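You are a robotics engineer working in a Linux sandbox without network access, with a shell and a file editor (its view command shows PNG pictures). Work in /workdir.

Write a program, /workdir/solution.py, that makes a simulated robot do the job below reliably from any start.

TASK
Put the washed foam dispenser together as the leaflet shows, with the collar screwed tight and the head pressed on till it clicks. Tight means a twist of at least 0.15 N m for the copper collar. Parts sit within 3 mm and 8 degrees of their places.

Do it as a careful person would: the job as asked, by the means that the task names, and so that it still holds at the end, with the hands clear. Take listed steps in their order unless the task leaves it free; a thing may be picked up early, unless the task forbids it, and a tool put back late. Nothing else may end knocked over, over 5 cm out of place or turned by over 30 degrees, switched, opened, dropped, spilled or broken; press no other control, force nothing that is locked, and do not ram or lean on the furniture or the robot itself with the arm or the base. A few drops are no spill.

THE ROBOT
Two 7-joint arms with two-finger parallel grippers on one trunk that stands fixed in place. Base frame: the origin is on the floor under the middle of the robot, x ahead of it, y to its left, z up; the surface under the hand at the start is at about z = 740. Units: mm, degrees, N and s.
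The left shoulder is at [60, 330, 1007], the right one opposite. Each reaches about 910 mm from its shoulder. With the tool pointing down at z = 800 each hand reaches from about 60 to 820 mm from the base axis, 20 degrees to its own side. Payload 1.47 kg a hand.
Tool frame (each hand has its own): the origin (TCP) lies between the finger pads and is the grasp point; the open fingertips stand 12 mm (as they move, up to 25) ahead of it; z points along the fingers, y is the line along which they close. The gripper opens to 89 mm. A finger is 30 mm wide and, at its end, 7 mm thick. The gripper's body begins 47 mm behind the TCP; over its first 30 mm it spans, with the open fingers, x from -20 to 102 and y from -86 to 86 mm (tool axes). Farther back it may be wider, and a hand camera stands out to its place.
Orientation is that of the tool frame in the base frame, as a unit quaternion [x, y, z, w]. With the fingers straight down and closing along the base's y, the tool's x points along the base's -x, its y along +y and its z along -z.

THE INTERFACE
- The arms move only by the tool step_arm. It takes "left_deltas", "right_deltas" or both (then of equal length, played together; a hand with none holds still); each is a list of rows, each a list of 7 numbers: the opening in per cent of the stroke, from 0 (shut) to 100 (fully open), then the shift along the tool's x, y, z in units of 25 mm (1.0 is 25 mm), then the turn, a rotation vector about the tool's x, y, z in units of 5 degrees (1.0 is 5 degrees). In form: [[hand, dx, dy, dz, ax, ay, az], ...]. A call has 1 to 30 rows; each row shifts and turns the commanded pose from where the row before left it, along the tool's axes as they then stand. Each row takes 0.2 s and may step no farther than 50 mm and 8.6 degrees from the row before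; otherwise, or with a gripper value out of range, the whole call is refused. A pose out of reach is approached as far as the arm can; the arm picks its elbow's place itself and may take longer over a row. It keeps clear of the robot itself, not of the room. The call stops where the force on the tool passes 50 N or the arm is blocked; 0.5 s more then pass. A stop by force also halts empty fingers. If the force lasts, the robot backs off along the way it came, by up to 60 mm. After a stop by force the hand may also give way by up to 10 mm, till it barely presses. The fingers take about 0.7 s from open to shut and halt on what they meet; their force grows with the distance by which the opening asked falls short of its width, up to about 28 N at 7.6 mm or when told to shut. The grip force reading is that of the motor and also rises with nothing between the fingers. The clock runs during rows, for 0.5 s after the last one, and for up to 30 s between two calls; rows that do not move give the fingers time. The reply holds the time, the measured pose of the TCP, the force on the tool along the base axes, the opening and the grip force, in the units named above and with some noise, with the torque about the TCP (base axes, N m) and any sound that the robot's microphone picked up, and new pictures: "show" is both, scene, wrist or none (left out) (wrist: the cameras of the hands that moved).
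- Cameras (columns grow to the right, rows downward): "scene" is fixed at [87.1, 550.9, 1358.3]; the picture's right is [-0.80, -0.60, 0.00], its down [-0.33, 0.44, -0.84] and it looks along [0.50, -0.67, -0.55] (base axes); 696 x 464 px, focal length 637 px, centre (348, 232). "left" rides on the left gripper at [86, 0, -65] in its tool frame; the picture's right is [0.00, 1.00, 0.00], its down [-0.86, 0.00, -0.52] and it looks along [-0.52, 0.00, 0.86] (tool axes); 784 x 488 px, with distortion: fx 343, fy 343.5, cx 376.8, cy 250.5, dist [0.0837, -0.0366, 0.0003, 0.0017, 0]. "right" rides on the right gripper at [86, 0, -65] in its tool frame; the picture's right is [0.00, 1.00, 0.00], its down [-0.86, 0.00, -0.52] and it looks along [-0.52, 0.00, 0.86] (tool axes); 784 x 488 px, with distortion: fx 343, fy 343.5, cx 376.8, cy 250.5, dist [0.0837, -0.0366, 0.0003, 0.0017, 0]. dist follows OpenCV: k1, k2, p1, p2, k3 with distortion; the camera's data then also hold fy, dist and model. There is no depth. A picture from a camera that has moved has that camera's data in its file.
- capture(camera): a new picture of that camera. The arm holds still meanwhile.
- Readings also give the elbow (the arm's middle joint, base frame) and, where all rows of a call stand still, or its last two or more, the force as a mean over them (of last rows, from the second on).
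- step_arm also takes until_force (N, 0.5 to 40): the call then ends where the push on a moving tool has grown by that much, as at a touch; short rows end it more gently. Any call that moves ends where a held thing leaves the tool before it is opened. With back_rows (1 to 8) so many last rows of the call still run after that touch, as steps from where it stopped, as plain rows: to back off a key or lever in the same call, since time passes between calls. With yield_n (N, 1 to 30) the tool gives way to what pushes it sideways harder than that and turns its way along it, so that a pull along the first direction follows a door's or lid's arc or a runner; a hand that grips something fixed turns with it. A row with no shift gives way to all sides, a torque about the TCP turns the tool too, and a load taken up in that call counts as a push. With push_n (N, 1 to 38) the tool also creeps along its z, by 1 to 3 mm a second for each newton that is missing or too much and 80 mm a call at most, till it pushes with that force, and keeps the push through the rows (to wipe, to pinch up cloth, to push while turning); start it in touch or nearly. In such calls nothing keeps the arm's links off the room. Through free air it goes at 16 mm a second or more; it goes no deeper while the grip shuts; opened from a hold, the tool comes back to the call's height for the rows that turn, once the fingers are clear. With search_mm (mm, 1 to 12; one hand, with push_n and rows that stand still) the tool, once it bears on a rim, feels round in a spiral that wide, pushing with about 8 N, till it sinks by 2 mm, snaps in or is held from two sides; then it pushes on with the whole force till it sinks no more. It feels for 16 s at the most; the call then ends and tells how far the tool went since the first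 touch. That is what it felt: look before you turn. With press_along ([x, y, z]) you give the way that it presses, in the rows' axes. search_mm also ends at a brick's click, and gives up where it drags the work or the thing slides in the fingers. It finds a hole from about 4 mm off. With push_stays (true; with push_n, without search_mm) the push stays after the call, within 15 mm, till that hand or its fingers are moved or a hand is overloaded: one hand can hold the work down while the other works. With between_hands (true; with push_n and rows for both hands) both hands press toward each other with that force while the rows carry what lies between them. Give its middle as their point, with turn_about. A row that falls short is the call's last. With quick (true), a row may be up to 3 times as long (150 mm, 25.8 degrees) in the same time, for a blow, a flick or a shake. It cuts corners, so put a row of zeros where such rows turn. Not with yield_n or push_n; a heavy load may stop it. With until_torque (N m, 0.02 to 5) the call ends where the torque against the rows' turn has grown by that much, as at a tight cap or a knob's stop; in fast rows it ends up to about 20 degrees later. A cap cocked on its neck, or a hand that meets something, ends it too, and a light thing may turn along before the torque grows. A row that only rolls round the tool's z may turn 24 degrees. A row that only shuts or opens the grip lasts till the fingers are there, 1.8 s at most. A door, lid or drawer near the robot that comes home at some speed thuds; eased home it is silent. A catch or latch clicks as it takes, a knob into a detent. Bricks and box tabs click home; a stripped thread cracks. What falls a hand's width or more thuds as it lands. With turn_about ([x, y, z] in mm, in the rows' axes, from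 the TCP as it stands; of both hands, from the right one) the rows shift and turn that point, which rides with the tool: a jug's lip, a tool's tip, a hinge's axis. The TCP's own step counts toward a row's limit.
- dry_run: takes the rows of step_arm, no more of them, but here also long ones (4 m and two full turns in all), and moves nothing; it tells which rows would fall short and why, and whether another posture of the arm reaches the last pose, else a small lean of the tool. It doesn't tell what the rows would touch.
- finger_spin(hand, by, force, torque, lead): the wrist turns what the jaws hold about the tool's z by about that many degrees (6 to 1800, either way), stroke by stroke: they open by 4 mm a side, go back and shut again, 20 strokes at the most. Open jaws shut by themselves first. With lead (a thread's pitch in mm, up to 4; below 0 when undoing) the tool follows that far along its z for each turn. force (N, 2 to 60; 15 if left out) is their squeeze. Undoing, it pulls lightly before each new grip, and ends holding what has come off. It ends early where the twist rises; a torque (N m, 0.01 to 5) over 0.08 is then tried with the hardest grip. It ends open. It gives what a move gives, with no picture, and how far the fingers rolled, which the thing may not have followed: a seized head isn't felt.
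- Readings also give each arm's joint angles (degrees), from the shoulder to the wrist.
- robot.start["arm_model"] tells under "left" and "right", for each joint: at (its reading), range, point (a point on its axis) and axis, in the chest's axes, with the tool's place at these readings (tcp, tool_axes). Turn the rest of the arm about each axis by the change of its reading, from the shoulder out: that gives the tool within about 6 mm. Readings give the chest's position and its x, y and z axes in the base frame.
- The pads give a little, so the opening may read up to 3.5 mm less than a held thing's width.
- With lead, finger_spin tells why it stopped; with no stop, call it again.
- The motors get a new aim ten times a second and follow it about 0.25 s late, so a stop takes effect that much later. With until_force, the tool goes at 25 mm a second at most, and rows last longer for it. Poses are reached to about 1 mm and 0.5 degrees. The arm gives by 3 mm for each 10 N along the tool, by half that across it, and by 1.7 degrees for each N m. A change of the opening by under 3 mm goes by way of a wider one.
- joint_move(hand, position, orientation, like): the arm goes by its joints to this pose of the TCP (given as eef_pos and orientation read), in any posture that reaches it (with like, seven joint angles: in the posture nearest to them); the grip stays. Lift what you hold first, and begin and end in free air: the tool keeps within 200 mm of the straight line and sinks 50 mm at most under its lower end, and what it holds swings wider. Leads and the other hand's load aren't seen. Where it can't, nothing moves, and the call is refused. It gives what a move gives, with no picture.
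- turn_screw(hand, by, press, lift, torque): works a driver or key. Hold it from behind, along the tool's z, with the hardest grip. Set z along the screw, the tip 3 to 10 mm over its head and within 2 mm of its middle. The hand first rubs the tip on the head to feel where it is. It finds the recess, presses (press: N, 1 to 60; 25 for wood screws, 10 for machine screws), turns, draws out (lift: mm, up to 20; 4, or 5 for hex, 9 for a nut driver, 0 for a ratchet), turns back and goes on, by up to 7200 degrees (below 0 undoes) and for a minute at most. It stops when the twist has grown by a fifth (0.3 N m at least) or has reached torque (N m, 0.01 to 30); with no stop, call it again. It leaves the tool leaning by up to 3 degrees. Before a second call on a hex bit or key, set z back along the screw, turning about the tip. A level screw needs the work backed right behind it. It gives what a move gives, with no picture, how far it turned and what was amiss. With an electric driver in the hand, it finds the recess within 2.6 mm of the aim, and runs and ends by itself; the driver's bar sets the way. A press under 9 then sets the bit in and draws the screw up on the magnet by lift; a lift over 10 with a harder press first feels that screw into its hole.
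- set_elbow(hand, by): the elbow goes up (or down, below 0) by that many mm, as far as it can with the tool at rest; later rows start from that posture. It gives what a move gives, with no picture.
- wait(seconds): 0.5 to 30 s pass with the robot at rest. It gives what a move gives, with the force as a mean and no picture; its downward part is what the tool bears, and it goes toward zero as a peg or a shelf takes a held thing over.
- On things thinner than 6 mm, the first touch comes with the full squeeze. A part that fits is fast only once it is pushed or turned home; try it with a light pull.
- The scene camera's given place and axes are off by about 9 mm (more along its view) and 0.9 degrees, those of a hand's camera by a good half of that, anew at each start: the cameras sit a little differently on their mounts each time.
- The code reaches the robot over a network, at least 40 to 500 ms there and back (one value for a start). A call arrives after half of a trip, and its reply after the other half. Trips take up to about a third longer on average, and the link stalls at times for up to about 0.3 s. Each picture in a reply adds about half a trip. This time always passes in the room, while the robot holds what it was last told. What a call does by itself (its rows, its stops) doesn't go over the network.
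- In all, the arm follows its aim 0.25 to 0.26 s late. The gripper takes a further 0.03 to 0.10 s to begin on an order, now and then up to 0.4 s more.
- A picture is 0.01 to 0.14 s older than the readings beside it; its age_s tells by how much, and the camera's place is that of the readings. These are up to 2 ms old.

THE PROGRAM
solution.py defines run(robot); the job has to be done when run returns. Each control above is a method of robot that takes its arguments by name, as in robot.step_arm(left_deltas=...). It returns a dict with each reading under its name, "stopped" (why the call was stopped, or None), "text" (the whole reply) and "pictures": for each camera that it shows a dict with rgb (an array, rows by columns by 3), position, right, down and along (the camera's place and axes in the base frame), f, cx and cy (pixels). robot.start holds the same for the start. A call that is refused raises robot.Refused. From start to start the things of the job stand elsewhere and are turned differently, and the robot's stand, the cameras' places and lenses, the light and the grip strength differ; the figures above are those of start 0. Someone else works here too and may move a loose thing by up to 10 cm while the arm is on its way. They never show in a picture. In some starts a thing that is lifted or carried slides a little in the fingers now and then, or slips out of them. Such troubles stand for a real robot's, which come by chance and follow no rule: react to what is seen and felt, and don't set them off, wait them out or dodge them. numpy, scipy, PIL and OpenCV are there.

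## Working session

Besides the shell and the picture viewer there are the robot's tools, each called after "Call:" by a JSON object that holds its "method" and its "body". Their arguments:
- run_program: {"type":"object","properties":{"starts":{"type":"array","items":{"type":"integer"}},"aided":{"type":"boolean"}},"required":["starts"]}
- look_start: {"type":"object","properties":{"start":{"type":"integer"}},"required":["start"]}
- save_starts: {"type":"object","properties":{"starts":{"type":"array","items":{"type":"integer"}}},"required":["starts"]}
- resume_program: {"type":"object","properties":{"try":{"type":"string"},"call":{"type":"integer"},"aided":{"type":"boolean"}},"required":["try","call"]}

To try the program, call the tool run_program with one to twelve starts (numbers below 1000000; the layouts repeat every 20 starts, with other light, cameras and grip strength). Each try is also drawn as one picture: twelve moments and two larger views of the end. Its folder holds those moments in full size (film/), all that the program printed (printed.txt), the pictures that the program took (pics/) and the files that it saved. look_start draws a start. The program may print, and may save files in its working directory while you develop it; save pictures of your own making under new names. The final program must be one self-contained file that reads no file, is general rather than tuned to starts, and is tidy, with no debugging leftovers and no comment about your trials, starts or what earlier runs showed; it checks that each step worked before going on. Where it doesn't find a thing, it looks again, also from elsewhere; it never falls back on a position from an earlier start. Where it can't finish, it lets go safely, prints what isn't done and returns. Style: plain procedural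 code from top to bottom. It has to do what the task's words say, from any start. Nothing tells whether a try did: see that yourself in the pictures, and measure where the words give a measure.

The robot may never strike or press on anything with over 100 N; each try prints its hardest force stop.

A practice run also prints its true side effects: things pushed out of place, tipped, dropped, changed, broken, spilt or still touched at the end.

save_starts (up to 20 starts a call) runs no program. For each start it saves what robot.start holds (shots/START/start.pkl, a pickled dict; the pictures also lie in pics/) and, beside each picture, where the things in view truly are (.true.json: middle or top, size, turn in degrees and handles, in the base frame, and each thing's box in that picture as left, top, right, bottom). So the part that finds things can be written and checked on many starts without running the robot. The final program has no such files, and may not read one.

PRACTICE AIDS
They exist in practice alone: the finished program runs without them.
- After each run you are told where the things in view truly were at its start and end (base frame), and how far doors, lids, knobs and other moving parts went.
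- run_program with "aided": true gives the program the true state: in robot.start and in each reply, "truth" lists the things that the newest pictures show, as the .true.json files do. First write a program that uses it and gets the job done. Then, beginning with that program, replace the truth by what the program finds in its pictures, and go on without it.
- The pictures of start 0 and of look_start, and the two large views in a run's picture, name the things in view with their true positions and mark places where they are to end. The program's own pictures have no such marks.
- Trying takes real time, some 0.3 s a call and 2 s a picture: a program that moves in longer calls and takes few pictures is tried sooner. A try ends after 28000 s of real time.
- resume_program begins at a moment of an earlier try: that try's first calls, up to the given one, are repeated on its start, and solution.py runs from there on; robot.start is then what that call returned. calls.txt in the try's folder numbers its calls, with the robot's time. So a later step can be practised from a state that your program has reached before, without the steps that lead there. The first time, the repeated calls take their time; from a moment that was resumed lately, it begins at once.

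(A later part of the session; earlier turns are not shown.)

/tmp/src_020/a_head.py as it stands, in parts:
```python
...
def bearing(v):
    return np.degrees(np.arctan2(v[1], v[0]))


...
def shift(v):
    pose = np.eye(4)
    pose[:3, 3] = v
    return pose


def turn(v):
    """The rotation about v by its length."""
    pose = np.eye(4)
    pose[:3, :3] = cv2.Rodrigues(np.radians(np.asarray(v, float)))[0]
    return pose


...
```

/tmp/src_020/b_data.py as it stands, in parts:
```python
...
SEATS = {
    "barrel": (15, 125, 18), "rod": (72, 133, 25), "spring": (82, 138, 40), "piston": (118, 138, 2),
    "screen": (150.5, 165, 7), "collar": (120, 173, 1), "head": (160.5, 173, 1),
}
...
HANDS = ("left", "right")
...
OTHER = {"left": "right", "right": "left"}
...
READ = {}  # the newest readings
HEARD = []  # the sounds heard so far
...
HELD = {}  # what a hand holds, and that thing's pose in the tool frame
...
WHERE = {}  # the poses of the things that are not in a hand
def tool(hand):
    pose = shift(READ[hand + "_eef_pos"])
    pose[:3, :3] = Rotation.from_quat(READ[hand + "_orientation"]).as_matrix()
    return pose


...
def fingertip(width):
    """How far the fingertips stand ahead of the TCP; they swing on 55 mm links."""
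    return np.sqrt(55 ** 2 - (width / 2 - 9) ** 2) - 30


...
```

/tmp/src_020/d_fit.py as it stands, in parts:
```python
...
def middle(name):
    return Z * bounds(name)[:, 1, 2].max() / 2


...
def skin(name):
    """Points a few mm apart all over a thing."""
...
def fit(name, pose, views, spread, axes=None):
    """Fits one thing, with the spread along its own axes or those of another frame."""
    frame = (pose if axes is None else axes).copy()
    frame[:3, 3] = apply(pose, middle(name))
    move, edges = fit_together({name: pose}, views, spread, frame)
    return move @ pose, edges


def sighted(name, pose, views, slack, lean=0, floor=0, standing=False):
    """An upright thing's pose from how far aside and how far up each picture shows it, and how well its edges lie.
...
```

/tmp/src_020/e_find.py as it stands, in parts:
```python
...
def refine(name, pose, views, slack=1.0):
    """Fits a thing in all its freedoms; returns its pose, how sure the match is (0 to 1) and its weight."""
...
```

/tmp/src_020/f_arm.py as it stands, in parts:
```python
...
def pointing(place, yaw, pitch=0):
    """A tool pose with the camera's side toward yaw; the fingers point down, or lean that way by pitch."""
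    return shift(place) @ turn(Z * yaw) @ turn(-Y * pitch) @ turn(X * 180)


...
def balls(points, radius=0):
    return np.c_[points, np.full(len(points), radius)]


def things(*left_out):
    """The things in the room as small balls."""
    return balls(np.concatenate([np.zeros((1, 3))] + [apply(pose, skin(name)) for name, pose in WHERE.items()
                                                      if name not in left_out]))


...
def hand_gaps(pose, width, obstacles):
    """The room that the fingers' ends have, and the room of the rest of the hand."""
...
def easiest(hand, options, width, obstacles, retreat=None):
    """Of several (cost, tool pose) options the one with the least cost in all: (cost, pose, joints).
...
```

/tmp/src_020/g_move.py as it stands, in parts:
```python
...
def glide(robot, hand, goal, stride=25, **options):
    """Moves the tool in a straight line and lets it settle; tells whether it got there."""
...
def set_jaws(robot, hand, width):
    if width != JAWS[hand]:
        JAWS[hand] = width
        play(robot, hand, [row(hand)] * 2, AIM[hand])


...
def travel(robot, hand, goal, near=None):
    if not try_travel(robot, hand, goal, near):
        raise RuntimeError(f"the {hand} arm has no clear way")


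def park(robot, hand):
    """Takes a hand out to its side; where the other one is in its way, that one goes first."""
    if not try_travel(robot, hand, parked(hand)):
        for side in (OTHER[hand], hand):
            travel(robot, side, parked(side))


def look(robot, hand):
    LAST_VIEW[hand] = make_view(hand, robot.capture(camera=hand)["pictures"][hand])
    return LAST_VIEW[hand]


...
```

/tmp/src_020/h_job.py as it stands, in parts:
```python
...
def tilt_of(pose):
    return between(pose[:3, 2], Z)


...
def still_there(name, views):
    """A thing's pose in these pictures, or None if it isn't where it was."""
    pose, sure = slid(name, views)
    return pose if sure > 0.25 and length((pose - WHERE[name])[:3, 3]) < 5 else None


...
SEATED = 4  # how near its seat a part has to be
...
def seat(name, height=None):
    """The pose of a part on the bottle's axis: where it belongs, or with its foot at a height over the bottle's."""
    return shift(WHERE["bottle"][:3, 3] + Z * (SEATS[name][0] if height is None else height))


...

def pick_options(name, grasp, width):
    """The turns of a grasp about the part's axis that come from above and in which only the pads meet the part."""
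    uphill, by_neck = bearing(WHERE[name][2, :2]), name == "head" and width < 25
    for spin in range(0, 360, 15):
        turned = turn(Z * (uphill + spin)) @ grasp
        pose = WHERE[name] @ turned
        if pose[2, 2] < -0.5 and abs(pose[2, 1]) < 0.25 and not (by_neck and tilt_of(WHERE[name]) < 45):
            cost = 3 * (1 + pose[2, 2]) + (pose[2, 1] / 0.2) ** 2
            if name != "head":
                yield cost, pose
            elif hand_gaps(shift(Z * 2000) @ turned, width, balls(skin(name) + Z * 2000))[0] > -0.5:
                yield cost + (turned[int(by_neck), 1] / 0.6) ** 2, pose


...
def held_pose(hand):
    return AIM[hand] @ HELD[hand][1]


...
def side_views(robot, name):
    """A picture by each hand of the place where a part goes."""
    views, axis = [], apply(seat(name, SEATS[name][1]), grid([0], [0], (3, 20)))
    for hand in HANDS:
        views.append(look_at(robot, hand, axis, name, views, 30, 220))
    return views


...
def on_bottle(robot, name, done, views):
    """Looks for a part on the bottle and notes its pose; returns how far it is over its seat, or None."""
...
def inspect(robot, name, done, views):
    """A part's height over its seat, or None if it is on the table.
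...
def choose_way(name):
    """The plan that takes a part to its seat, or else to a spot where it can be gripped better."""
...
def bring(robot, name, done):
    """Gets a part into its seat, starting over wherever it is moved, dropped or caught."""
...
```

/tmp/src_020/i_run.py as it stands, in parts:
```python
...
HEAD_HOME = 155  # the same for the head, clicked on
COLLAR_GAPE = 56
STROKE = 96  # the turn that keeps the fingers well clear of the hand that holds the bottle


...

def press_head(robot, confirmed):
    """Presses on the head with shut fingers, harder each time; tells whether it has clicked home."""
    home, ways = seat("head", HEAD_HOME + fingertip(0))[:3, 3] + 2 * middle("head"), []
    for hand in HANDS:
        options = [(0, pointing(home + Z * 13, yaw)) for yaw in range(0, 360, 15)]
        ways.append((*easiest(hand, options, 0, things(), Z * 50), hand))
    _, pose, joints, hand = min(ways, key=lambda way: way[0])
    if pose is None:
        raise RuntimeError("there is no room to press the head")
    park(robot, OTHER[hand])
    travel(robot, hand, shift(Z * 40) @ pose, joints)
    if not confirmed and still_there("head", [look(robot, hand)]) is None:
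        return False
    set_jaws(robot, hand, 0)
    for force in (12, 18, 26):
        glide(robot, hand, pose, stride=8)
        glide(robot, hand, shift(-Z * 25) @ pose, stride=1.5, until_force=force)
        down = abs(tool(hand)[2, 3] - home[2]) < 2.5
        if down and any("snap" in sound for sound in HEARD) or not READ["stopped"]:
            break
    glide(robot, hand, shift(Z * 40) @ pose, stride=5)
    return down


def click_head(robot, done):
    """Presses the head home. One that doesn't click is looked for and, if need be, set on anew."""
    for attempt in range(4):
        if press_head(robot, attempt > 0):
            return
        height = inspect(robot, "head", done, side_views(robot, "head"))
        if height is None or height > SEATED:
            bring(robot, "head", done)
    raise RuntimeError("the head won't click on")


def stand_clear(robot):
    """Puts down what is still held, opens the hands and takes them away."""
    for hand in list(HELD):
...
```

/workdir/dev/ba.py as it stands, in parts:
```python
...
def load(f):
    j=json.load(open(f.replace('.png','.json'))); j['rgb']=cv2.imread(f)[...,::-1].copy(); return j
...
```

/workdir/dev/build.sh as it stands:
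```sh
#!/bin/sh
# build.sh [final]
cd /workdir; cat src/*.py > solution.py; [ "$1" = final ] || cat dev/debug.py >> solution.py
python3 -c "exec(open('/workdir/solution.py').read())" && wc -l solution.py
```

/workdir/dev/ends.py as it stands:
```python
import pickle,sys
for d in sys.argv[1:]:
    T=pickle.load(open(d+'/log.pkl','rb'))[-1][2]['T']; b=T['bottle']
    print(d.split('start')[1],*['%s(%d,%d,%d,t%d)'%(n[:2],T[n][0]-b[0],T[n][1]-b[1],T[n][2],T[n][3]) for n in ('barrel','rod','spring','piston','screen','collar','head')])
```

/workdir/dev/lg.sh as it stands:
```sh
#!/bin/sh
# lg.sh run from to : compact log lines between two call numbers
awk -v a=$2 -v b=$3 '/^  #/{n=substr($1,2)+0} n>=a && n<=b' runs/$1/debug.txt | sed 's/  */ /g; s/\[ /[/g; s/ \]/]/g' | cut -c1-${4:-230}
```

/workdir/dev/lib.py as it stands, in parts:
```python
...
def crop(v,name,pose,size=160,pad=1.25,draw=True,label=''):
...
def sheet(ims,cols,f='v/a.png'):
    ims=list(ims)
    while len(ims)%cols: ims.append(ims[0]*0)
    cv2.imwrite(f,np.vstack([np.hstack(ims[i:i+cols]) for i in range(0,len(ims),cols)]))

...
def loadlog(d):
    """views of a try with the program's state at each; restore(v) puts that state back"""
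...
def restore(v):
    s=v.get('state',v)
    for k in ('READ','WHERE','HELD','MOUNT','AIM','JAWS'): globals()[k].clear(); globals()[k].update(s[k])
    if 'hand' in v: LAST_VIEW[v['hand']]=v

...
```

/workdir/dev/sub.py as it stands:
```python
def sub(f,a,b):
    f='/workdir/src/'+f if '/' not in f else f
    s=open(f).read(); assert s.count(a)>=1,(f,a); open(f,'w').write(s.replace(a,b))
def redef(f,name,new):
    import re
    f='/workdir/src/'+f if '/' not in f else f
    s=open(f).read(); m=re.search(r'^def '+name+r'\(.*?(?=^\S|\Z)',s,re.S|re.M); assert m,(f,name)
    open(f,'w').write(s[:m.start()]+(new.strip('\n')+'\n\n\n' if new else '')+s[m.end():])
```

Call:
{"method": "run_program", "body": {"starts": [68,70,72,73,74,75,76,77,78,89], "aided": true}}

```text
start 68: the program ran to its end; ended at 617 s after 285 calls; force stops 0; side effects: none; picture: runs/020_start68/film.png
truly, at the start (base frame, mm): stoneware dispenser middle [509.0, 194.0, 802.0], turned 115.0 degrees; pump barrel middle [532.0, -97.0, 764.0], turned 88.0 degrees; valve rod middle [455.0, -19.0, 778.0], turned -92.0 degrees; pump spring middle [625.0, -67.0, 758.0], turned -118.0 degrees; pump piston middle [515.0, 64.0, 763.0], turned -98.0 degrees; foam screen middle [484.0, 115.0, 751.0], turned -44.0 degrees; copper collar middle [614.0, -160.0, 756.0], turned -98.0 degrees; foamer head middle [503.0, -329.0, 757.0], turned -171.0 degrees; small silicone mat middle [486.0, -126.0, 753.0], turned -92.0 degrees
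truly, at the end (base frame, mm): stoneware dispenser middle [508.0, 194.0, 802.0], turned 114.0 degrees; pump piston middle [508.0, 194.0, 881.0], turned -69.0 degrees; copper collar middle [508.0, 194.0, 867.0], turned 64.0 degrees; foamer head middle [497.0, 192.0, 912.0], turned 14.0 degrees
  #285 t617 swing_between<park l [ 239.6  519.6 1060.4] F [ 0.  -0.8 -0.2] T -0.01 0.0 w 88.7
END 616.8 cpu 102 MB 332

start 70: the program ran to its end; ended at 606 s after 291 calls; force stops 0; side effects: none; picture: runs/020_start70/film.png
truly, at the start (base frame, mm): stoneware dispenser middle [555.0, 315.0, 802.0], turned 30.0 degrees; pump barrel middle [535.0, 61.0, 764.0], turned 91.0 degrees; valve rod middle [455.0, 135.0, 778.0], turned -90.0 degrees; pump spring middle [417.0, 117.0, 763.0], turned 16.0 degrees; pump piston middle [636.0, -88.0, 763.0], turned -108.0 degrees; foam screen middle [493.0, -12.0, 756.0], turned -158.0 degrees; copper collar middle [356.0, 51.0, 756.0], turned -46.0 degrees; foamer head middle [497.0, 200.0, 757.0], turned 66.0 degrees; small silicone mat middle [490.0, 30.0, 753.0], turned -90.0 degrees; foam dispenser leaflet middle [742.0, 165.0, 873.0], turned -84.0 degrees
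truly, at the end (base frame, mm): stoneware dispenser middle [554.0, 315.0, 802.0], turned 29.0 degrees; pump piston middle [554.0, 315.0, 881.0], turned 56.0 degrees; copper collar middle [554.0, 315.0, 867.0], turned -38.0 degrees; foamer head middle [546.0, 308.0, 911.0], turned 44.0 degrees
  #290 t606 swing_between<park l [ 239.8  519.7 1059.9] F [ 0.  -0.4  0.3] T 0.01 0.0 w 88.8
END 606.1 cpu 101 MB 331

start 72: the program ran to its end; ended at 650 s after 312 calls; force stops 0; side effects: none; picture: runs/020_start72/film.png
truly, at the start (base frame, mm): stoneware dispenser middle [382.0, 274.0, 802.0], turned -122.0 degrees; pump barrel middle [435.0, 11.0, 764.0], turned 91.0 degrees; valve rod middle [355.0, 85.0, 778.0], turned -90.0 degrees; pump spring middle [501.0, -30.0, 758.0], turned 10.0 degrees; pump piston middle [505.0, 53.0, 763.0], turned -9.0 degrees; foam screen middle [507.0, 147.0, 751.0], turned 47.0 degrees; foamer head middle [531.0, -106.0, 757.0], turned 48.0 degrees; small silicone mat middle [390.0, -20.0, 753.0], turned -90.0 degrees; foam dispenser leaflet middle [653.0, 176.0, 873.0], turned -87.0 degrees
truly, at the end (base frame, mm): stoneware dispenser middle [382.0, 274.0, 802.0], turned -123.0 degrees; pump piston middle [382.0, 273.0, 881.0], turned -160.0 degrees; copper collar middle [382.0, 274.0, 867.0], turned 6.0 degrees; foamer head middle [388.0, 264.0, 911.0], turned 123.0 degrees
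  #312 t650 swing_between<park l [ 239.6  519.9 1059.8] F [ 0.9 -0.5 -0.4] T 0.0 0.02 w 88.9
END 650.2 cpu 110 MB 333

start 73: the program ran to its end; ended at 673 s after 283 calls; force stops 0; side effects: none; picture: runs/020_start73/film.png
truly, at the start (base frame, mm): stoneware dispenser middle [504.0, 173.0, 802.0], turned 8.0 degrees; pump barrel middle [435.0, -39.0, 764.0], turned 90.0 degrees; valve rod middle [355.0, 35.0, 778.0], turned -90.0 degrees; pump spring middle [444.0, -254.0, 758.0], turned -150.0 degrees; pump piston middle [271.0, -175.0, 763.0], turned 45.0 degrees; foam screen middle [477.0, -16.0, 751.0], turned -172.0 degrees; copper collar middle [459.0, 71.0, 759.0], turned -174.0 degrees; foamer head middle [482.0, -193.0, 757.0], turned -19.0 degrees; small silicone mat middle [390.0, -70.0, 753.0], turned -90.0 degrees; foam dispenser leaflet middle [659.0, 88.0, 873.0], turned -90.0 degrees
truly, at the end (base frame, mm): stoneware dispenser middle [505.0, 172.0, 802.0], turned 7.0 degrees; pump piston middle [505.0, 171.0, 881.0], turned -154.0 degrees; copper collar middle [505.0, 172.0, 867.0], turned -120.0 degrees; foamer head middle [501.0, 160.0, 911.0], turned 74.0 degrees
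  #283 t673 swing_between<park l [ 240.2  519.7 1060.1] F [-0.5 -0.4 -0.5] T 0.01 0.02 w 88.9
END 673.0 cpu 111 MB 332

start 74: the program ran to its end; ended at 610 s after 288 calls; force stops 0; side effects: none; picture: runs/020_start74/film.png
truly, at the start (base frame, mm): stoneware dispenser middle [469.0, 249.0, 802.0], turned -103.0 degrees; pump barrel middle [585.0, -39.0, 764.0], turned 91.0 degrees; valve rod middle [505.0, 35.0, 778.0], turned -90.0 degrees; pump spring middle [540.0, -68.0, 763.0], turned -127.0 degrees; pump piston middle [454.0, 167.0, 763.0], turned 28.0 degrees; foam screen middle [594.0, 51.0, 756.0], turned -165.0 degrees; copper collar middle [416.0, -60.0, 756.0], turned -117.0 degrees; foamer head middle [454.0, 94.0, 757.0], turned 127.0 degrees; small silicone mat middle [540.0, -70.0, 753.0], turned -90.0 degrees
truly, at the end (base frame, mm): stoneware dispenser middle [468.0, 249.0, 802.0], turned -105.0 degrees; pump piston middle [468.0, 249.0, 881.0], turned 55.0 degrees; copper collar middle [468.0, 249.0, 867.0], turned 133.0 degrees; foamer head middle [465.0, 260.0, 911.0], turned -75.0 degrees
  #287 t610 swing_between<park l [ 239.3  520.  1059.7] F [-1.   0.9  0.1] T -0.05 -0.04 w 88.7
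END 609.7 cpu 97 MB 333

start 75: the program ran to its end; ended at 688 s after 285 calls; force stops 0; side effects: none; picture: runs/020_start75/film.png
truly, at the start (base frame, mm): stoneware dispenser middle [380.0, 300.0, 802.0], turned 22.0 degrees; pump barrel middle [535.0, 61.0, 764.0], turned 90.0 degrees; valve rod middle [455.0, 135.0, 778.0], turned -90.0 degrees; pump spring middle [483.0, 100.0, 763.0], turned -131.0 degrees; pump piston middle [534.0, 291.0, 763.0], turned 19.0 degrees; foam screen middle [396.0, 1.0, 745.0], turned 90.0 degrees; copper collar middle [343.0, -53.0, 756.0], turned 72.0 degrees; foamer head middle [629.0, -87.0, 757.0], turned 78.0 degrees; small silicone mat middle [490.0, 30.0, 753.0], turned -90.0 degrees
truly, at the end (base frame, mm): stoneware dispenser middle [380.0, 300.0, 802.0], turned 21.0 degrees; pump piston middle [380.0, 300.0, 881.0], turned 139.0 degrees; copper collar middle [380.0, 300.0, 867.0], turned -38.0 degrees; foamer head middle [374.0, 290.0, 911.0], turned 61.0 degrees
  #285 t688 swing_between<park l [ 239.7  520.1 1059.6] F [1.2 0.6 0.5] T -0.03 0.01 w 88.9
END 687.8 cpu 97 MB 330

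start 76: the program ran to its end; ended at 731 s after 363 calls; force stops 0; side effects: none; picture: runs/020_start76/film.png
truly, at the start (base frame, mm): stoneware dispenser middle [408.0, 133.0, 802.0], turned -71.0 degrees; pump barrel middle [535.0, -39.0, 764.0], turned 91.0 degrees; valve rod middle [455.0, 35.0, 778.0], turned -90.0 degrees; pump spring middle [583.0, 29.0, 758.0], turned -36.0 degrees; pump piston middle [353.0, -126.0, 763.0], turned 148.0 degrees; foam screen middle [561.0, 191.0, 751.0], turned 116.0 degrees; copper collar middle [390.0, -276.0, 756.0], turned -116.0 degrees; foamer head middle [607.0, -30.0, 757.0], turned 30.0 degrees; small silicone mat middle [490.0, -70.0, 753.0], turned -90.0 degrees; foam dispenser leaflet middle [765.0, 112.0, 873.0], turned -88.0 degrees
truly, at the end (base frame, mm): stoneware dispenser middle [408.0, 132.0, 802.0], turned -72.0 degrees; pump piston middle [408.0, 132.0, 881.0], turned -4.0 degrees; copper collar middle [408.0, 132.0, 867.0], turned -158.0 degrees; foamer head middle [411.0, 121.0, 911.0], turned 105.0 degrees
  #360 t730 swing_between<swing_between r [ 239.8 -519.7 1059.8] F [-0.4 -0.1  0.1] T -0.02 0.03 w 88.8
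END 730.5 cpu 143 MB 332

start 77: the program ran to its end; ended at 606 s after 277 calls; force stops 0; side effects: none; picture: runs/020_start77/film.png
truly, at the start (base frame, mm): stoneware dispenser middle [302.0, 241.0, 802.0], turned -123.0 degrees; pump barrel middle [435.0, 11.0, 764.0], turned 91.0 degrees; valve rod middle [355.0, 85.0, 778.0], turned -90.0 degrees; pump spring middle [261.0, 67.0, 758.0], turned 151.0 degrees; pump piston middle [397.0, 245.0, 763.0], turned 36.0 degrees; foam screen middle [388.0, -56.0, 756.0], turned 125.0 degrees; copper collar middle [240.0, -21.0, 756.0], turned 169.0 degrees; foamer head middle [541.0, -84.0, 757.0], turned -150.0 degrees; small silicone mat middle [390.0, -20.0, 753.0], turned -90.0 degrees; foam dispenser leaflet middle [641.0, 269.0, 873.0], turned -75.0 degrees
truly, at the end (base frame, mm): stoneware dispenser middle [302.0, 241.0, 802.0], turned -125.0 degrees; pump piston middle [301.0, 241.0, 881.0], turned -50.0 degrees; copper collar middle [302.0, 241.0, 867.0], turned -151.0 degrees; foamer head middle [304.0, 230.0, 911.0], turned 104.0 degrees
  #277 t606 swing_between<swing_between r [ 240.7 -519.9 1060.5] F [ 0.6  0.3 -0.2] T 0.01 0.02 w 88.6
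END 606.3 cpu 101 MB 331

start 78: the program ran to its end; ended at 682 s after 283 calls; force stops 0; side effects: none; picture: runs/020_start78/film.png
truly, at the start (base frame, mm): stoneware dispenser middle [631.0, 211.0, 802.0], turned -59.0 degrees; pump barrel middle [585.0, 11.0, 764.0], turned 91.0 degrees; valve rod middle [505.0, 85.0, 778.0], turned -90.0 degrees; pump spring middle [470.0, 186.0, 758.0], turned -160.0 degrees; pump piston middle [404.0, 7.0, 763.0], turned -154.0 degrees; foam screen middle [420.0, 47.0, 751.0], turned 103.0 degrees; copper collar middle [420.0, -134.0, 756.0], turned 59.0 degrees; foamer head middle [660.0, -84.0, 757.0], turned -64.0 degrees; small silicone mat middle [540.0, -20.0, 753.0], turned -90.0 degrees
truly, at the end (base frame, mm): stoneware dispenser middle [632.0, 211.0, 802.0], turned -60.0 degrees; pump piston middle [632.0, 210.0, 881.0], turned 128.0 degrees; copper collar middle [632.0, 211.0, 867.0], turned -114.0 degrees; foamer head middle [635.0, 200.0, 912.0], turned 106.0 degrees
  #282 t682 swing_between<park l [ 239.9  520.2 1060. ] F [-0.4  0.5  0.2] T -0.04 0.02 w 88.1
END 681.8 cpu 105 MB 332

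start 89: the program ran to its end; ended at 753 s after 339 calls; force stops 0; side effects: none; picture: runs/020_start89/film.png
truly, at the start (base frame, mm): stoneware dispenser middle [508.0, 378.0, 802.0], turned -30.0 degrees; pump barrel middle [535.0, 61.0, 764.0], turned 90.0 degrees; valve rod middle [455.0, 135.0, 778.0], turned -90.0 degrees; pump spring middle [411.0, 88.0, 763.0], turned -56.0 degrees; pump piston middle [601.0, 42.0, 763.0], turned 64.0 degrees; foam screen middle [538.0, -178.0, 751.0], turned 90.0 degrees; copper collar middle [395.0, 142.0, 760.0], turned 3.0 degrees; foamer head middle [381.0, 11.0, 752.0], turned 51.0 degrees; small silicone mat middle [490.0, 30.0, 753.0], turned -90.0 degrees; foam dispenser leaflet middle [747.0, 129.0, 873.0], turned -86.0 degrees
truly, at the end (base frame, mm): stoneware dispenser middle [508.0, 378.0, 802.0], turned -31.0 degrees; pump piston middle [508.0, 379.0, 881.0], turned 169.0 degrees; copper collar middle [508.0, 378.0, 867.0], turned -2.0 degrees; foamer head middle [498.0, 383.0, 918.0], turned -14.0 degrees
  #339 t753 swing_between<park l [ 239.6  519.7 1059.2] F [ 0.3  0.3 -0.4] T 0.0 -0.02 w 88.9
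END 752.6 cpu 120 MB 331
```

```bash
cd /workdir && python3 dev/story.py runs/020_*; python3 dev/ends.py runs/020_*; dev/lg.sh 020_start89 305 339 260
```

```text
68 |ba =-0.1 |ro =0.49 |sp =0 |pi =-0.6 |sc =0.31 |co =0.08 11t t! T! T! =-8.9 |he =1.50 snap DONE
70 |ba REF =0.48 |ro =0.28 |sp =0 |pi =-0.3 |sc =-0.0 |co =0.47 11t t! T! T! =-8.9 |he =1.63 snap DONE
72 |ba =0.72 |ro =0.88 |sp =0 |pi =0.29 |sc =-0.0 SLIP#155 |co-MISS#155 |co =0.53 11t t! T! T! =-8.8 |he =3.17 snap DONE
73 |ba =0.49 |ro =1.41 |sp =0 |pi =-0.8 |sc =-2.2 |co =0.39 11t t! T! T! =-8.4 |he =-0.1 snap DONE
74 |ba REF =0.69 |ro =0.76 |sp =0 |pi =0.07 |sc =0.78 |co =0.57 11t t! T! T! =-8.6 |he =0.50 snap DONE
75 |ba =0.94 |ro =0.81 |sp =0 |pi =-0.4 |sc =0.69 |co =0.87 11t t! T! T! =-8.7 |he =2.25 snap DONE
76 SLIP#24 |ba-MISS#24 |ba =1.22 |ro =0.09 |sp =0 |pi =-1.4 |sc =-0.3 |co-MISS#168 |co SLIP#195 |co REF REF REF =-0.3 11t t! T! T! =-9.4 |he =1.54 snap DONE
77 |ba s =-0.1 |ro =0.40 |sp =0 |pi =-0.3 |sc =0.66 |co =0.42 11t t! T! T! =-8.7 |he =2.28 snap DONE
78 |ba REF =0.21 |ro =0.18 |sp =0 |pi =-1.2 |sc =0.08 |co =0.41 11t t! T! T! =-8.7 |he =1.31 snap DONE
89 |ba =0.51 |ro =0.25 |sp =0 |pi =-0.6 |sc =-0.4 |co =0.56 11t t! T! T! =-8.9 |he s =-0.4 nopre#276 =2.21 nopre#293 =0.55 nopre#311 =0.38 nopre#329 =0.74 Not done: head (the head won't click on).
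68 ba(-1,0,814,t0) ro(0,0,845,t0) sp(0,0,840,t0) pi(0,0,881,t0) sc(0,0,902,t3) co(0,0,867,t0) he(-11,-2,912,t1)
70 ba(0,0,814,t0) ro(0,0,845,t0) sp(0,0,840,t0) pi(0,0,881,t0) sc(0,0,902,t3) co(0,0,867,t0) he(-8,-7,911,t0)
72 ba(0,0,814,t0) ro(0,-1,845,t0) sp(0,-1,840,t0) pi(0,-1,881,t0) sc(0,-1,902,t4) co(0,0,867,t0) he(6,-10,911,t0)
73 ba(0,0,814,t0) ro(0,0,845,t0) sp(0,0,840,t0) pi(0,-1,881,t1) sc(-1,-1,902,t3) co(0,0,867,t0) he(-4,-12,911,t1)
74 ba(0,0,814,t0) ro(0,0,845,t0) sp(0,0,840,t0) pi(0,0,881,t1) sc(0,0,902,t3) co(0,0,867,t0) he(-3,11,911,t1)
75 ba(0,0,814,t0) ro(0,0,845,t0) sp(0,0,840,t0) pi(0,0,881,t1) sc(0,-1,902,t3) co(0,0,867,t0) he(-6,-10,911,t1)
76 ba(0,0,814,t0) ro(0,0,845,t1) sp(0,0,840,t1) pi(0,0,881,t1) sc(0,-1,902,t5) co(0,0,867,t0) he(3,-11,911,t1)
77 ba(-1,1,814,t0) ro(-1,1,845,t0) sp(0,0,840,t0) pi(-1,0,881,t0) sc(-1,0,902,t3) co(0,0,867,t0) he(2,-11,911,t1)
78 ba(-1,0,814,t0) ro(-1,-1,845,t1) sp(0,-1,840,t1) pi(0,-1,881,t1) sc(0,-1,902,t3) co(0,0,867,t0) he(3,-11,912,t0)
89 ba(0,1,814,t0) ro(0,1,845,t0) sp(0,1,840,t0) pi(0,1,881,t0) sc(0,1,901,t5) co(0,0,867,t0) he(-10,5,918,t7)
 #305 t665 press_head<click_head l [508.5 379.2 966.3] F [-0.7 0.4 -0.1] T 0.02 -0.01 w 0.1 
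 #306 t668 press_head<click_head l [509.3 378.1 960.4] F [0.3 -0.1 1.6] T 0.02 0.04 w 0.1 stopped in row 11 (left hand): FORCE | spring(508,379,840,1) screen(509,379,901,5) head(499,384,918,10,-13)
 #307 t669 press_head<click_head l [508.3 378.5 965.4] F [0.8 0.6 0.1] T 0.02 0.02 w 0.1 | rod(508,379,845,0) spring(508,378,840,0) piston(508,379,881,0) screen(508,379,901,4) head(498,384,918,10,-13)
 #308 t673 press_head<click_head l [511. 377.8 960.] F [0. -0.1 2.1] T 0.02 0.0 w 0.1 stopped in row 14 (left hand): FORCE | rod(508,379,845,1) spring(508,379,840,1) piston(509,379,881,1) screen(509,379,901,5) head(500,384,918,9,-13)
 #309 t674 press_head<click_head l [512.2 378.2 965.] F [0.9 1.3 1.3] T -0.01 -0.01 w 0.1 | rod(508,379,845,0) spring(508,379,840,0) piston(508,379,881,0) screen(508,379,901,5) head(498,384,918,9,-13)
 #310 t678 press_head<click_head l [515.4 378. 959.9] F [-0.4 -0.4 3.3] T -0.01 0.0 w 0.1 stopped in row 18 (left hand): FORCE | rod(508,379,845,1) spring(508,379,840,1) piston(509,379,881,1) screen(509,379,901,5) head(499,384,918,9,-13)
 #311 t681 press_head<click_head l [514.2 378.2 1004.1] F [-1. 0.1 0.1] T 0.0 0.01 w 0.1 | rod(508,379,845,0) spring(508,378,840,0) piston(508,379,881,0) screen(508,379,901,5) head(498,384,918,9,-13)
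PRESS_HEAD (True) -> False 
 #312 t683 swing_between<look_at l [514.3 378.1 1074.2] F [0. 0.4 -0.1] T -0.01 0.0 w 0.1 
 #313 t687 swing_between<look_at l [572.3 324.9 1018.5] F [-0.7 -0.1 -0.3] T 0.02 -0.01 w 0.1 
 #314 t689 set_jaws<look_at l [572.8 324.5 1018.3] F [-0.1 0. 0.] T -0.01 -0.04 w 88.9 
 #315 pic l 
 #316 t693 swing_between<swing_between r [525.3 -293.4 1106.2] F [-0.5 0.4 -0.7] T 0.0 0.01 w 88.7 
 #317 t696 swing_between<swing_between r [476.3 193.1 1079.5] F [0.6 0.6 0.8] T 0.03 -0.02 w 88.7 
 #318 pic r 
FOLLOW_BOTTLE () -> True 
ON_BOTTLE (head) -> 0.38 
 #319 t702 swing_between<swing_between r [526.3 -293.4 1106.3] F [0. -0.3 0.7] T 0.0 0.02 w 88.7 
 #320 t704 swing_between<swing_between r [240.9 -519.7 1060.6] F [0.6 -0.7 0.3] T 0.0 -0.01 w 88.7 
 #321 t709 swing_between<press_head l [508. 378.2 1006.] F [-0.1 -0.1 -0.6] T 0.0 -0.02 w 88.9 
 #322 t710 set_jaws<press_head l [508.1 378.2 1006.1] F [0. 0.3 0.6] T -0.02 0.0 w 0.1 
 #323 t712 press_head<click_head l [508.7 378.8 966.] F [0.4 -0.4 -0.9] T 0.0 -0.06 w 0.1 
 #324 t715 press_head<click_head l [509.3 378.1 960.] F [0.2 -0.1 2.6] T 0.01 -0.01 w 0.1 stopped in row 11 (left hand): FORCE | spring(508,379,840,1) piston(508,379,881,1) head(499,384,918,8,-13)
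 #325 t717 press_head<click_head l [508.5 378.4 965.5] F [0.2 -0.2 0.2] T 0.02 -0.02 w 0.1 | spring(508,379,840,0) piston(508,379,881,0) head(498,384,918,8,-13)
 #326 t720 press_head<click_head l [509.8 377.9 959.9] F [-0.5 0.4 3.9] T 0.01 -0.02 w 0.1 stopped in row 14 (left hand): FORCE | spring(508,379,840,1) piston(508,379,881,1) screen(509,379,901,5) head(499,384,918,8,-13)
 #327 t721 press_head<click_head l [508.9 378.5 965.2] F [-0.4 0. 0.4] T 0.02 0.02 w 0.1 | spring(508,379,840,0) piston(508,379,881,0) screen(508,379,901,5) head(498,384,918,8,-13)
 #328 t725 press_head<click_head l [511.8 377.4 959.6] F [0.5 0.1 3.3] T 0.0 0.0 w 0.1 stopped in row 17 (left hand): FORCE | rod(509,379,845,1) spring(508,379,840,1) piston(509,379,881,1) screen(509,379,901,6) head(499,383,918,7,-14)
 #329 t728 press_head<click_head l [511.2 377.6 1005.6] F [-0.1 0.3 -0.8] T 0.03 -0.02 w 0.1 | rod(508,379,845,0) spring(508,379,840,0) piston(508,379,881,0) screen(508,379,901,5) head(498,383,918,7,-14)
PRESS_HEAD (True) -> False 
 #330 t730 swing_between<look_at l [511. 378.2 1075.4] F [-0.2 -0.1 -0.5] T 0.01 -0.01 w 0.1 
 #331 t734 swing_between<look_at l [572.7 324.4 1018.5] F [-0.1 0. -0.2] T 0.01 0.0 w 0.1 
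 #332 t736 set_jaws<look_at l [572.7 324.4 1018.5] F [-0.7 0.1 0.1] T -0.01 0.03 w 88.9 
 #333 pic l 
 #334 t740 swing_between<swing_between r [526.2 -292.3 1105.6] F [1. -0.4 -0.4] T 0.01 0.02 w 88.7 
 #335 t742 swing_between<swing_between r [476.1 193.4 1080.3] F [-0.2 -0.5 -0.2] T 0.02 0.0 w 88.7 
 #336 pic r 
FOLLOW_BOTTLE () -> True 
ON_BOTTLE (head) -> 0.74 
Not done: head (the head won't click on).
 #337 t748 swing_between<swing_between r [525.9 -293.2 1106.4] F [-0.3 0.6 0.1] T -0.02 0.03 w 88.7 
 #338 t750 swing_between<swing_between r [240.8 -520.4 1060.2] F [-0.7 -0.7 0.1] T 0.02 0.01 w 88.7 
 #339 t753 swing_between<park l [239.6 519.7 1059.2] F [0.3 0.3 -0.4] T 0.0 -0.02 w 88.9 
```

```bash
cd /workdir && grep -n "FIND (head" runs/020_start89/debug.txt; dev/lg.sh 020_start89 241 278 250
```

```text
26:FIND (head None) -> (<[401.1   8.8 751. ] z[-45.2  32.9  12.6]> 0.67) 
 #241 t503 swing_between<swing_between r [240. -520.1 1059.7] F [-0.7 0.1 -0.3] T 0.0 0.01 w 88.4 
 #242 t508 swing_between<look_at l [428.8 349. 1019.] F [-0.3 0.1 0.3] T 0.04 -0.01 w 56.1 
 #243 t509 set_jaws<look_at l [428.7 349.2 1019.1] F [0.5 0.6 -0.4] T 0.02 0.0 w 88.8 
 #244 pic l 
 #245 t512 swing_between<swing_between r [603. -241.2 1096.4] F [-0.1 0.8 0.2] T -0.02 0.0 w 88.9 
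 #246 t514 swing_between<swing_between r [560.9 280.6 984.6] F [-0.3 -0.4 0.1] T 0.02 -0.01 w 88.9 
 #247 pic r 
FOLLOW_BOTTLE () -> True 
ON_BOTTLE (collar) -> -8.99 
PLAN (head None) -> {cost:6.54 hand:right grasp:<[-7.4 25.1 25.5] z[13.3 -45. -32.9]> width:30.50 gape:48.50} 
 #248 t522 swing_between<park l [239.7 520. 1060.2] F [-0.2 0.5 0.9] T -0.02 0.02 w 88.8 
 #249 t526 swing_between<pick_up r [386.2 19.8 836.6] F [-1. 0.3 -0.7] T 0.0 -0.01 w 88.4 
 #250 pic r 
SLID (head) -> (<[400.8 9.1 750.1] z[-45.2 32.9 12.6]> 0.57) 
 #251 t528 set_jaws<pick_up r [385.5 20.5 836.8] F [-0.3 0.2 0.6] T 0.03 0.01 w 48.5 
 #252 t532 pick_up<transfer r [385.2 19.9 781.2] F [0.5 0.2 -0.2] T -0.01 0.0 w 48.5 | head(380,11,752,82,52)
 #253 t533 set_jaws<pick_up r [385.2 19.9 781.1] F [0.2 -0.3 0.2] T -0.01 0.06 w 31.0 | head(378,12,753,88,54)
 #254 t535 lift<pick_up r [384.9 19.2 841.5] F [0.1 -0.3 -0.1] T 0.0 -0.02 w 31.0 | head(378,11,814,88,54)
PICK_UP (head False) -> True 
 #255 t539 swing_between<carry r [511.6 278.3 1012.] F [0.2 0.2 -0.3] T 0.01 0.01 w 31.0 | head(500,305,1007,11,-12)
 #256 t540 swing_between<carry r [508.7 352.4 961.] F [0.6 1.1 0.9] T -0.02 -0.01 w 31.0 | head(497,379,956,11,-11)
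 #257 pic r head(497,379,955,11,-11)
 #258 t544 swing_between<look_at l [538.3 455.8 981.1] F [-0.2 0.1 0.] T 0.02 -0.01 w 88.8 | head(497,379,955,11,-12)
 #259 pic l 
FOLLOW_BOTTLE () -> True 
MEASURE_HELD (right) -> None <[2.5 0.1 32.4] z[-46.9 0. -32.9]> at <[508. 377.2 939.9] z[-0. 0. 57.3]>
 #260 t546 insert<transfer r [507.9 352.8 941.1] F [-0.4 -0.4 -0.5] T 0.02 -0.01 w 31.0 | head(497,379,936,11,-12)
 #261 pic l 
 #262 pic r 
FOLLOW_BOTTLE () -> True 
MEASURE_HELD (right) -> None <[3.3 -0.1 32.5] z[-46.9 0. -32.9]> at <[507.7 377.4 920.2] z[-0. 0. 57.3]>
 #263 t548 insert<transfer r [507.9 352.7 942.3] F [-0.1 1.3 0.2] T 0.0 -0.02 w 31.0 | head(497,379,937,11,-12)
 #264 t552 lift<lower r [508.5 354.2 927.5] F [-0.6 0.7 5.6] T 0.01 -0.03 w 31.0 | rod(508,378,845,0) spring(508,378,840,0) piston(508,379,881,1) head(497,381,922,10,-12)
 #265 t568 lower<insert r [510.2 353.3 923.4] F [-0.3 0.5 3.1] T 0.0 0.05 w 31.0 the right tool went since the first touch: [1.7, -0.8, -4.0] | bottle(508,377,803,1,-31) barrel(509,377,814,1) rod(509,377,845,2) spring(509,377,840,2) piston(509,375,88
LOWER (right 30.50) -> True 
INSERT (right 30.50) -> True 
 #266 t570 set_jaws<let_go r [510.4 353.5 922.4] F [-0.4 -0.3 0.3] T -0.01 0.01 w 44.2 | bottle(508,378,802,0,-31) barrel(508,378,814,0) rod(508,379,845,1) spring(508,378,840,1) piston(508,379,881,1) screen(508,379,902,4) collar(508,378,867,0,-2) hea
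 #267 t572 let_go<transfer r [511.5 325.2 943.3] F [-0.7 0.3 0.2] T 0.04 0.01 w 44.2 
 #268 t574 lift<let_go r [510.8 325.7 988.2] F [-0.3 0.1 -0.1] T -0.02 0.04 w 44.2 
 #269 t575 set_jaws<let_go r [510.9 325.7 988.2] F [-0.3 1. 0.4] T 0.0 -0.01 w 58.0 
 #270 pic l 
 #271 pic r 
FOLLOW_BOTTLE () -> True 
ON_BOTTLE (head) -> -0.49 
 #272 t580 swing_between<swing_between r [604.8 -227.6 1098.7] F [0.4 0.3 0.2] T 0.01 0.0 w 58.0 
 #273 t582 swing_between<swing_between r [241.2 -519.5 1061.] F [-0.5 -0.3 -0.1] T -0.01 0.0 w 58.0 
 #274 t587 swing_between<press_head l [539. 483. 1046.6] F [0.5 0.6 0.7] T -0.03 -0.04 w 88.8 
 #275 t588 swing_between<press_head l [507.5 377.2 1006.7] F [-0.6 -0.7 0.1] T 0.0 0.03 w 88.8 
 #276 pic l 
SLID (head) -> (<[505.3 385.6 900.5] z[0. 0. 57.3]> 0.52) 
PRESS_HEAD (False) -> False 
 #277 t594 swing_between<look_at l [571.8 324.3 1019.9] F [-1.1 -1. 0.5] T 0.0 0.02 w 88.8 
 #278 pic l 
```

```bash
cd /workdir && export OMP_NUM_THREADS=1 OPENBLAS_NUM_THREADS=1 && cat > /tmp/t.py <<'E'
exec(open('/workdir/dev/lib.py').read())
ims=[]
for d,pairs in (('runs/020_start89',((257,259),(261,262),(270,271),(315,318))),('runs/019_start69',((282,284),(286,287)))):
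  V,L=loadlog(d)
  for p in pairs:
    vs=[v for v in V if v['call'] in p]; restore(vs[-1]); name='head'
    p0=held_pose('right') if HELD else WHERE['head']; WHERE.pop('head',0)
    pose,edges=sighted(name,p0,vs,2); o=['base %.2f'%edges.mean()]
    for slack,lean in ((6,0),(4,6),(4,10)):
        m,e=sighted(name,pose,vs,slack,lean); o.append('%.2f %s'%(e.mean(),m[:2,2]*57.3))
    for sp in (6,10):
        m,e=fit(name,pose,vs,(3,3,3,sp,sp,sp)); o.append('fit %.2f %s'%(e.mean(),m[:2,2]*57.3))
    print(p,*o,vs[-1]['state']['T']['head'])
    for v in vs: ims+= [crop(v,name,pose,190,1.4,True,str(v['call'])),crop(v,name,m,190,1.4,True,'fit')]
sheet(ims,8)
E
python3 /tmp/t.py
```

```text
(257, 259) base 0.36 0.36 [-0.  0.] 0.39 [-5.51 -4.28] 0.38 [-5.02 -3.71] fit 0.38 [-1.6  -2.07] fit 0.38 [-2.43 -2.25] (497, 379, 955, 11, -12)
(261, 262) base 0.36 0.36 [-0.  0.] 0.38 [-2.   1.3] 0.38 [-2.02  1.91] fit 0.41 [-1.14  4.33] fit 0.41 [-1.43  3.26] (497, 379, 936, 11, -12)
(270, 271) base 0.34 0.37 [-0.09  1.61] 0.44 [-3.24  5.3 ] 0.45 [-2.77 10.88] fit 0.49 [-2.69 13.82] fit 0.49 [-3.03 14.27] (496, 385, 916, 15, -11)
(315, 318) base 0.46 0.46 [0. 0.] 0.53 [3.57 1.38] 0.53 [3.83 2.19] fit 0.60 [2.37 8.71] fit 0.60 [1.77 7.75] (498, 384, 918, 9, -13)
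(282, 284) base 0.45 0.44 [-0. -0.] 0.50 [ 2.51 -0.87] 0.50 [ 2.28 -0.94] fit 0.51 [1.52 1.5 ] fit 0.50 [1.55 2.1 ] (497, 379, 954, 7, -7)
(286, 287) base 0.45 0.44 [-0.  0.] 0.50 [ 2.1  -0.85] 0.50 [ 2.16 -0.28] fit 0.47 [ 1.97 -2.03] fit 0.47 [ 2.27 -2.55] (496, 378, 938, 7, -7)
```

View /workdir/v/a.png

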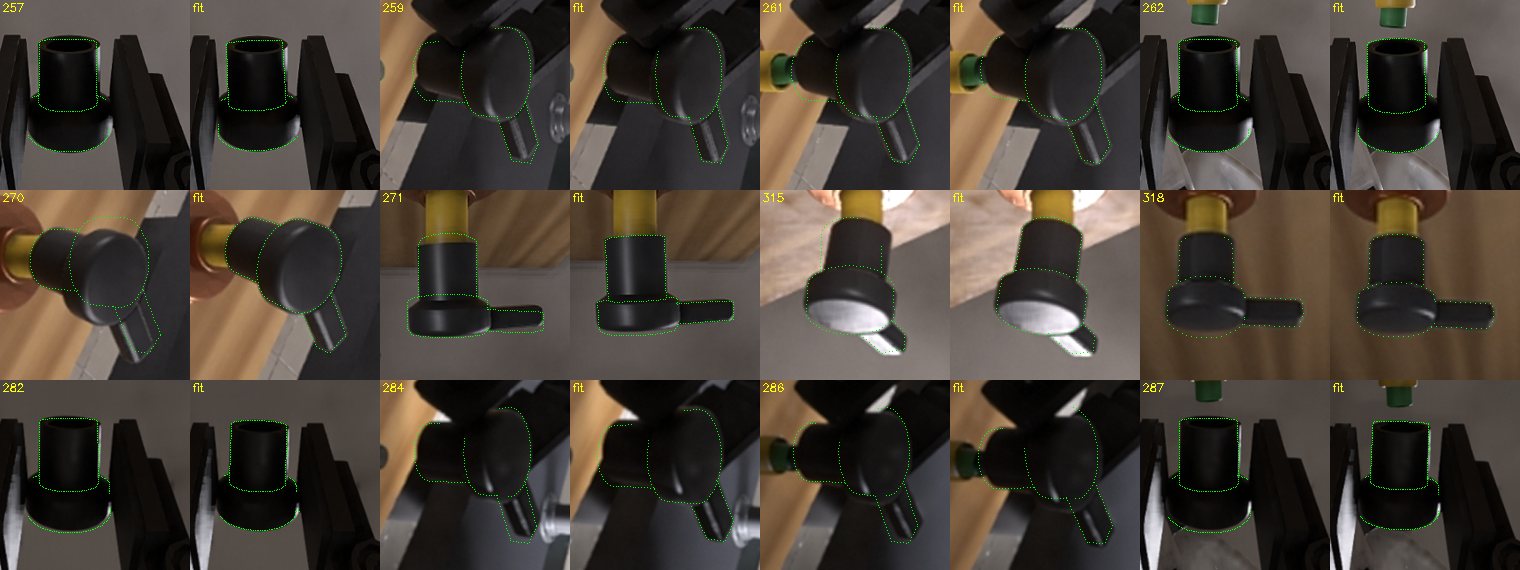

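```bash
cd /workdir && export OMP_NUM_THREADS=1 OPENBLAS_NUM_THREADS=1 && python3 - <<'E'
exec(open('/workdir/dev/sub.py').read())
redef('h_job.py','pick_options','''
def spout_cost(grasp, width):
    """What the spout adds to a grasp of the head: the pads close across it on the cap, and along it on the neck."""
    by_neck = width < 25
    askew = abs(grasp[int(by_neck), 1])
    room = hand_gaps(shift(Z * 2000) @ grasp, width, balls(skin("head") + Z * 2000))[0]
    return np.inf if askew > 0.75 or room < -0.5 or by_neck and tilt_of(WHERE["head"]) < 45 else (askew / 0.6) ** 2


def pick_options(name, grasp, width):
    """The turns of a grasp about the part's axis that come from above, each with its cost."""
    uphill = bearing(WHERE[name][2, :2])
    for spin in range(0, 360, 15):
        turned = turn(Z * (uphill + spin)) @ grasp
        pose = WHERE[name] @ turned
        if pose[2, 2] < -0.5 and abs(pose[2, 1]) < 0.25:
            yield 3 * (1 + pose[2, 2]) + (pose[2, 1] / 0.2) ** 2 + (spout_cost(turned, width) if name == "head" else 0), pose
''')
redef('i_run.py','press_head','''
def press_head(robot, confirmed):
    """Presses on the head, harder each time, with fingertips parted to keep it level; tells whether it is home."""
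    home, ways = seat("head", HEAD_HOME + fingertip(PRESS_GAPE))[:3, 3] + 2 * middle("head"), []
    for hand in HANDS:
        options = [(0, pointing(home + Z * 13, yaw)) for yaw in range(0, 360, 15)]
        ways.append((*easiest(hand, options, PRESS_GAPE, things(), Z * 50), hand))
    _, pose, joints, hand = min(ways, key=lambda way: way[0])
    if pose is None:
        raise RuntimeError("there is no room to press the head")
    park(robot, OTHER[hand])
    travel(robot, hand, shift(Z * 40) @ pose, joints)
    if not confirmed and still_there("head", [look(robot, hand)]) is None:
        return False
    set_jaws(robot, hand, PRESS_GAPE)
    for force in (12, 18, 26):
        glide(robot, hand, pose, stride=8)
        glide(robot, hand, shift(-Z * 25) @ pose, stride=1.5, until_force=force)
        down, clicked = abs(tool(hand)[2, 3] - home[2]) < 2.5, any("snap" in sound for sound in HEARD)
        if down and clicked or not READ["stopped"]:
            break
    glide(robot, hand, shift(Z * 40) @ pose, stride=5)
    return down or clicked
''')
redef('i_run.py','click_head','''
def click_head(robot, done):
    """Presses the head home. One that doesn't click is looked for and, after a second try, set on anew."""
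    for attempt in range(6):
        if press_head(robot, attempt > 0):
            return
        views = side_views(robot, "head")
        WHERE["head"] = refine("head", WHERE["head"], views)[0]
        height = inspect(robot, "head", done, views)
        if height is None or height > SEATED or attempt % 2:
            bring(robot, "head", done)
    raise RuntimeError("the head won't click on")
''')
sub('i_run.py','''        WHERE["head"] = refine("head", WHERE["head"], views)[0]
        height = inspect(robot, "head", done, views)
''','''        height = inspect(robot, "head", done, views)
        if height is not None:
            WHERE["head"] = refine("head", WHERE["head"], views)[0]
''')
sub('i_run.py','COLLAR_GAPE = 56\n','COLLAR_GAPE = 56\nPRESS_GAPE = 12\n')
E
cat > /tmp/t.py <<'E'
exec(open('/workdir/dev/lib.py').read())
for d,calls in (('runs/020_start89',(250,)),('runs/019_start69',(248,275)),('runs/019_start60',range(340,410))):
    L=pickle.load(open(d+'/log.pkl','rb')); seen=[]
    for c,h,s in L:
        if c in calls and 'head' in s['WHERE'] and not any(np.allclose(s['WHERE']['head'],o,atol=1) for o in seen):
            restore(s); seen.append(WHERE['head']); t=time.time(); w=choose_way('head')
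            print(d,c,round(tilt_of(WHERE['head'])),w and (round(w['cost'],1),w['hand'],w['width'],w['gape'],w['direct'],w['grasp'][:3,3],w['grasp'][:3,2],w['grasp'][:3,1]),round(time.time()-t,1), hand_gaps(WHERE['head']@w['grasp'],w['gape'],things('head')))
V,L=loadlog('runs/020_start89'); vs=[v for v in V if v['call'] in (315,318)]; restore(vs[-1]); done=list(SEATS)[:-1]
print(on_bottle(None,'head',done,vs)); WHERE['head']=refine('head',WHERE['head'],vs)[0]; print(WHERE['head'][:3,2:].T*[[57.3],[1]]); w=choose_way('head'); print(w['cost'],w['hand'],w['width'],w['direct'],w['grasp'][:3,2])
E
python3 /tmp/t.py
```

```text
runs/020_start89 250 77 (np.float64(7.2), 'left', 21.8, 39.8, True, array([-6.52, 22.02,  5.  ]), array([ 0.28, -0.96, -0.  ]), array([0.96, 0.28, 0.  ])) 2.7 (np.float64(2.2405119432698566), np.float64(28.228445292185533))
runs/019_start69 248 80 (np.float64(6.3), 'left', 21.8, 39.8, True, array([-6.19, 20.56,  5.  ]), array([ 0.29, -0.96, -0.  ]), array([0.96, 0.29, 0.  ])) 2.5 (np.float64(1.9697133089513912), np.float64(28.50768321417465))
runs/019_start69 275 83 (np.float64(3.9), 'right', 21.8, 39.8, True, array([-6.88, 19.26,  4.32]), array([ 0.28, -0.77, -0.57]), array([0.94, 0.34, 0.  ])) 1.7 (np.float64(2.5160745607308925), np.float64(32.10283985025034))
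runs/019_start60 340 0 (np.float64(0.1), 'right', 30.5, 48.5, True, array([-0.  ,  0.  , 44.64]), array([ 0., -0., -1.]), array([ 0.13, -0.99,  0.  ])) 0.4 (np.float64(20.729188897354334), np.float64(26.36890685028298))
runs/019_start60 366 179 (np.float64(13.2), 'right', 21.8, 39.8, False, array([-6.62, 17.18, -1.58]), array([ 0.21, -0.54,  0.82]), array([-0.93, -0.36,  0.  ])) 18.7 (np.float64(6.632529064470646), np.float64(9.395972112909458))
runs/019_start60 383 79 (np.float64(2.0), 'right', 30.5, 48.5, True, array([13.96, -2.19, 40.19]), array([-0.57,  0.09, -0.82]), array([-0.16, -0.99,  0.  ])) 1.6 (np.float64(6.815534613080672), np.float64(21.199584694997583))
runs/019_start60 403 79 (np.float64(2.3), 'left', 21.8, 39.8, True, array([ -5.49, -19.7 ,   4.32]), array([ 0.22,  0.79, -0.57]), array([ 0.96, -0.27,  0.  ])) 1.0 (np.float64(3.7962739529820055), np.float64(28.424375064656612))
0.37834198021380416
[[  2.58   8.57  56.6 ]
 [507.77 378.36 900.64]]
0.8491816268701045 left 30.5 True [ 0.  0. -1.]
```

```bash
cd /workdir && dev/build.sh && cp -r src /tmp/src_021
```

```text
1694 solution.py
```

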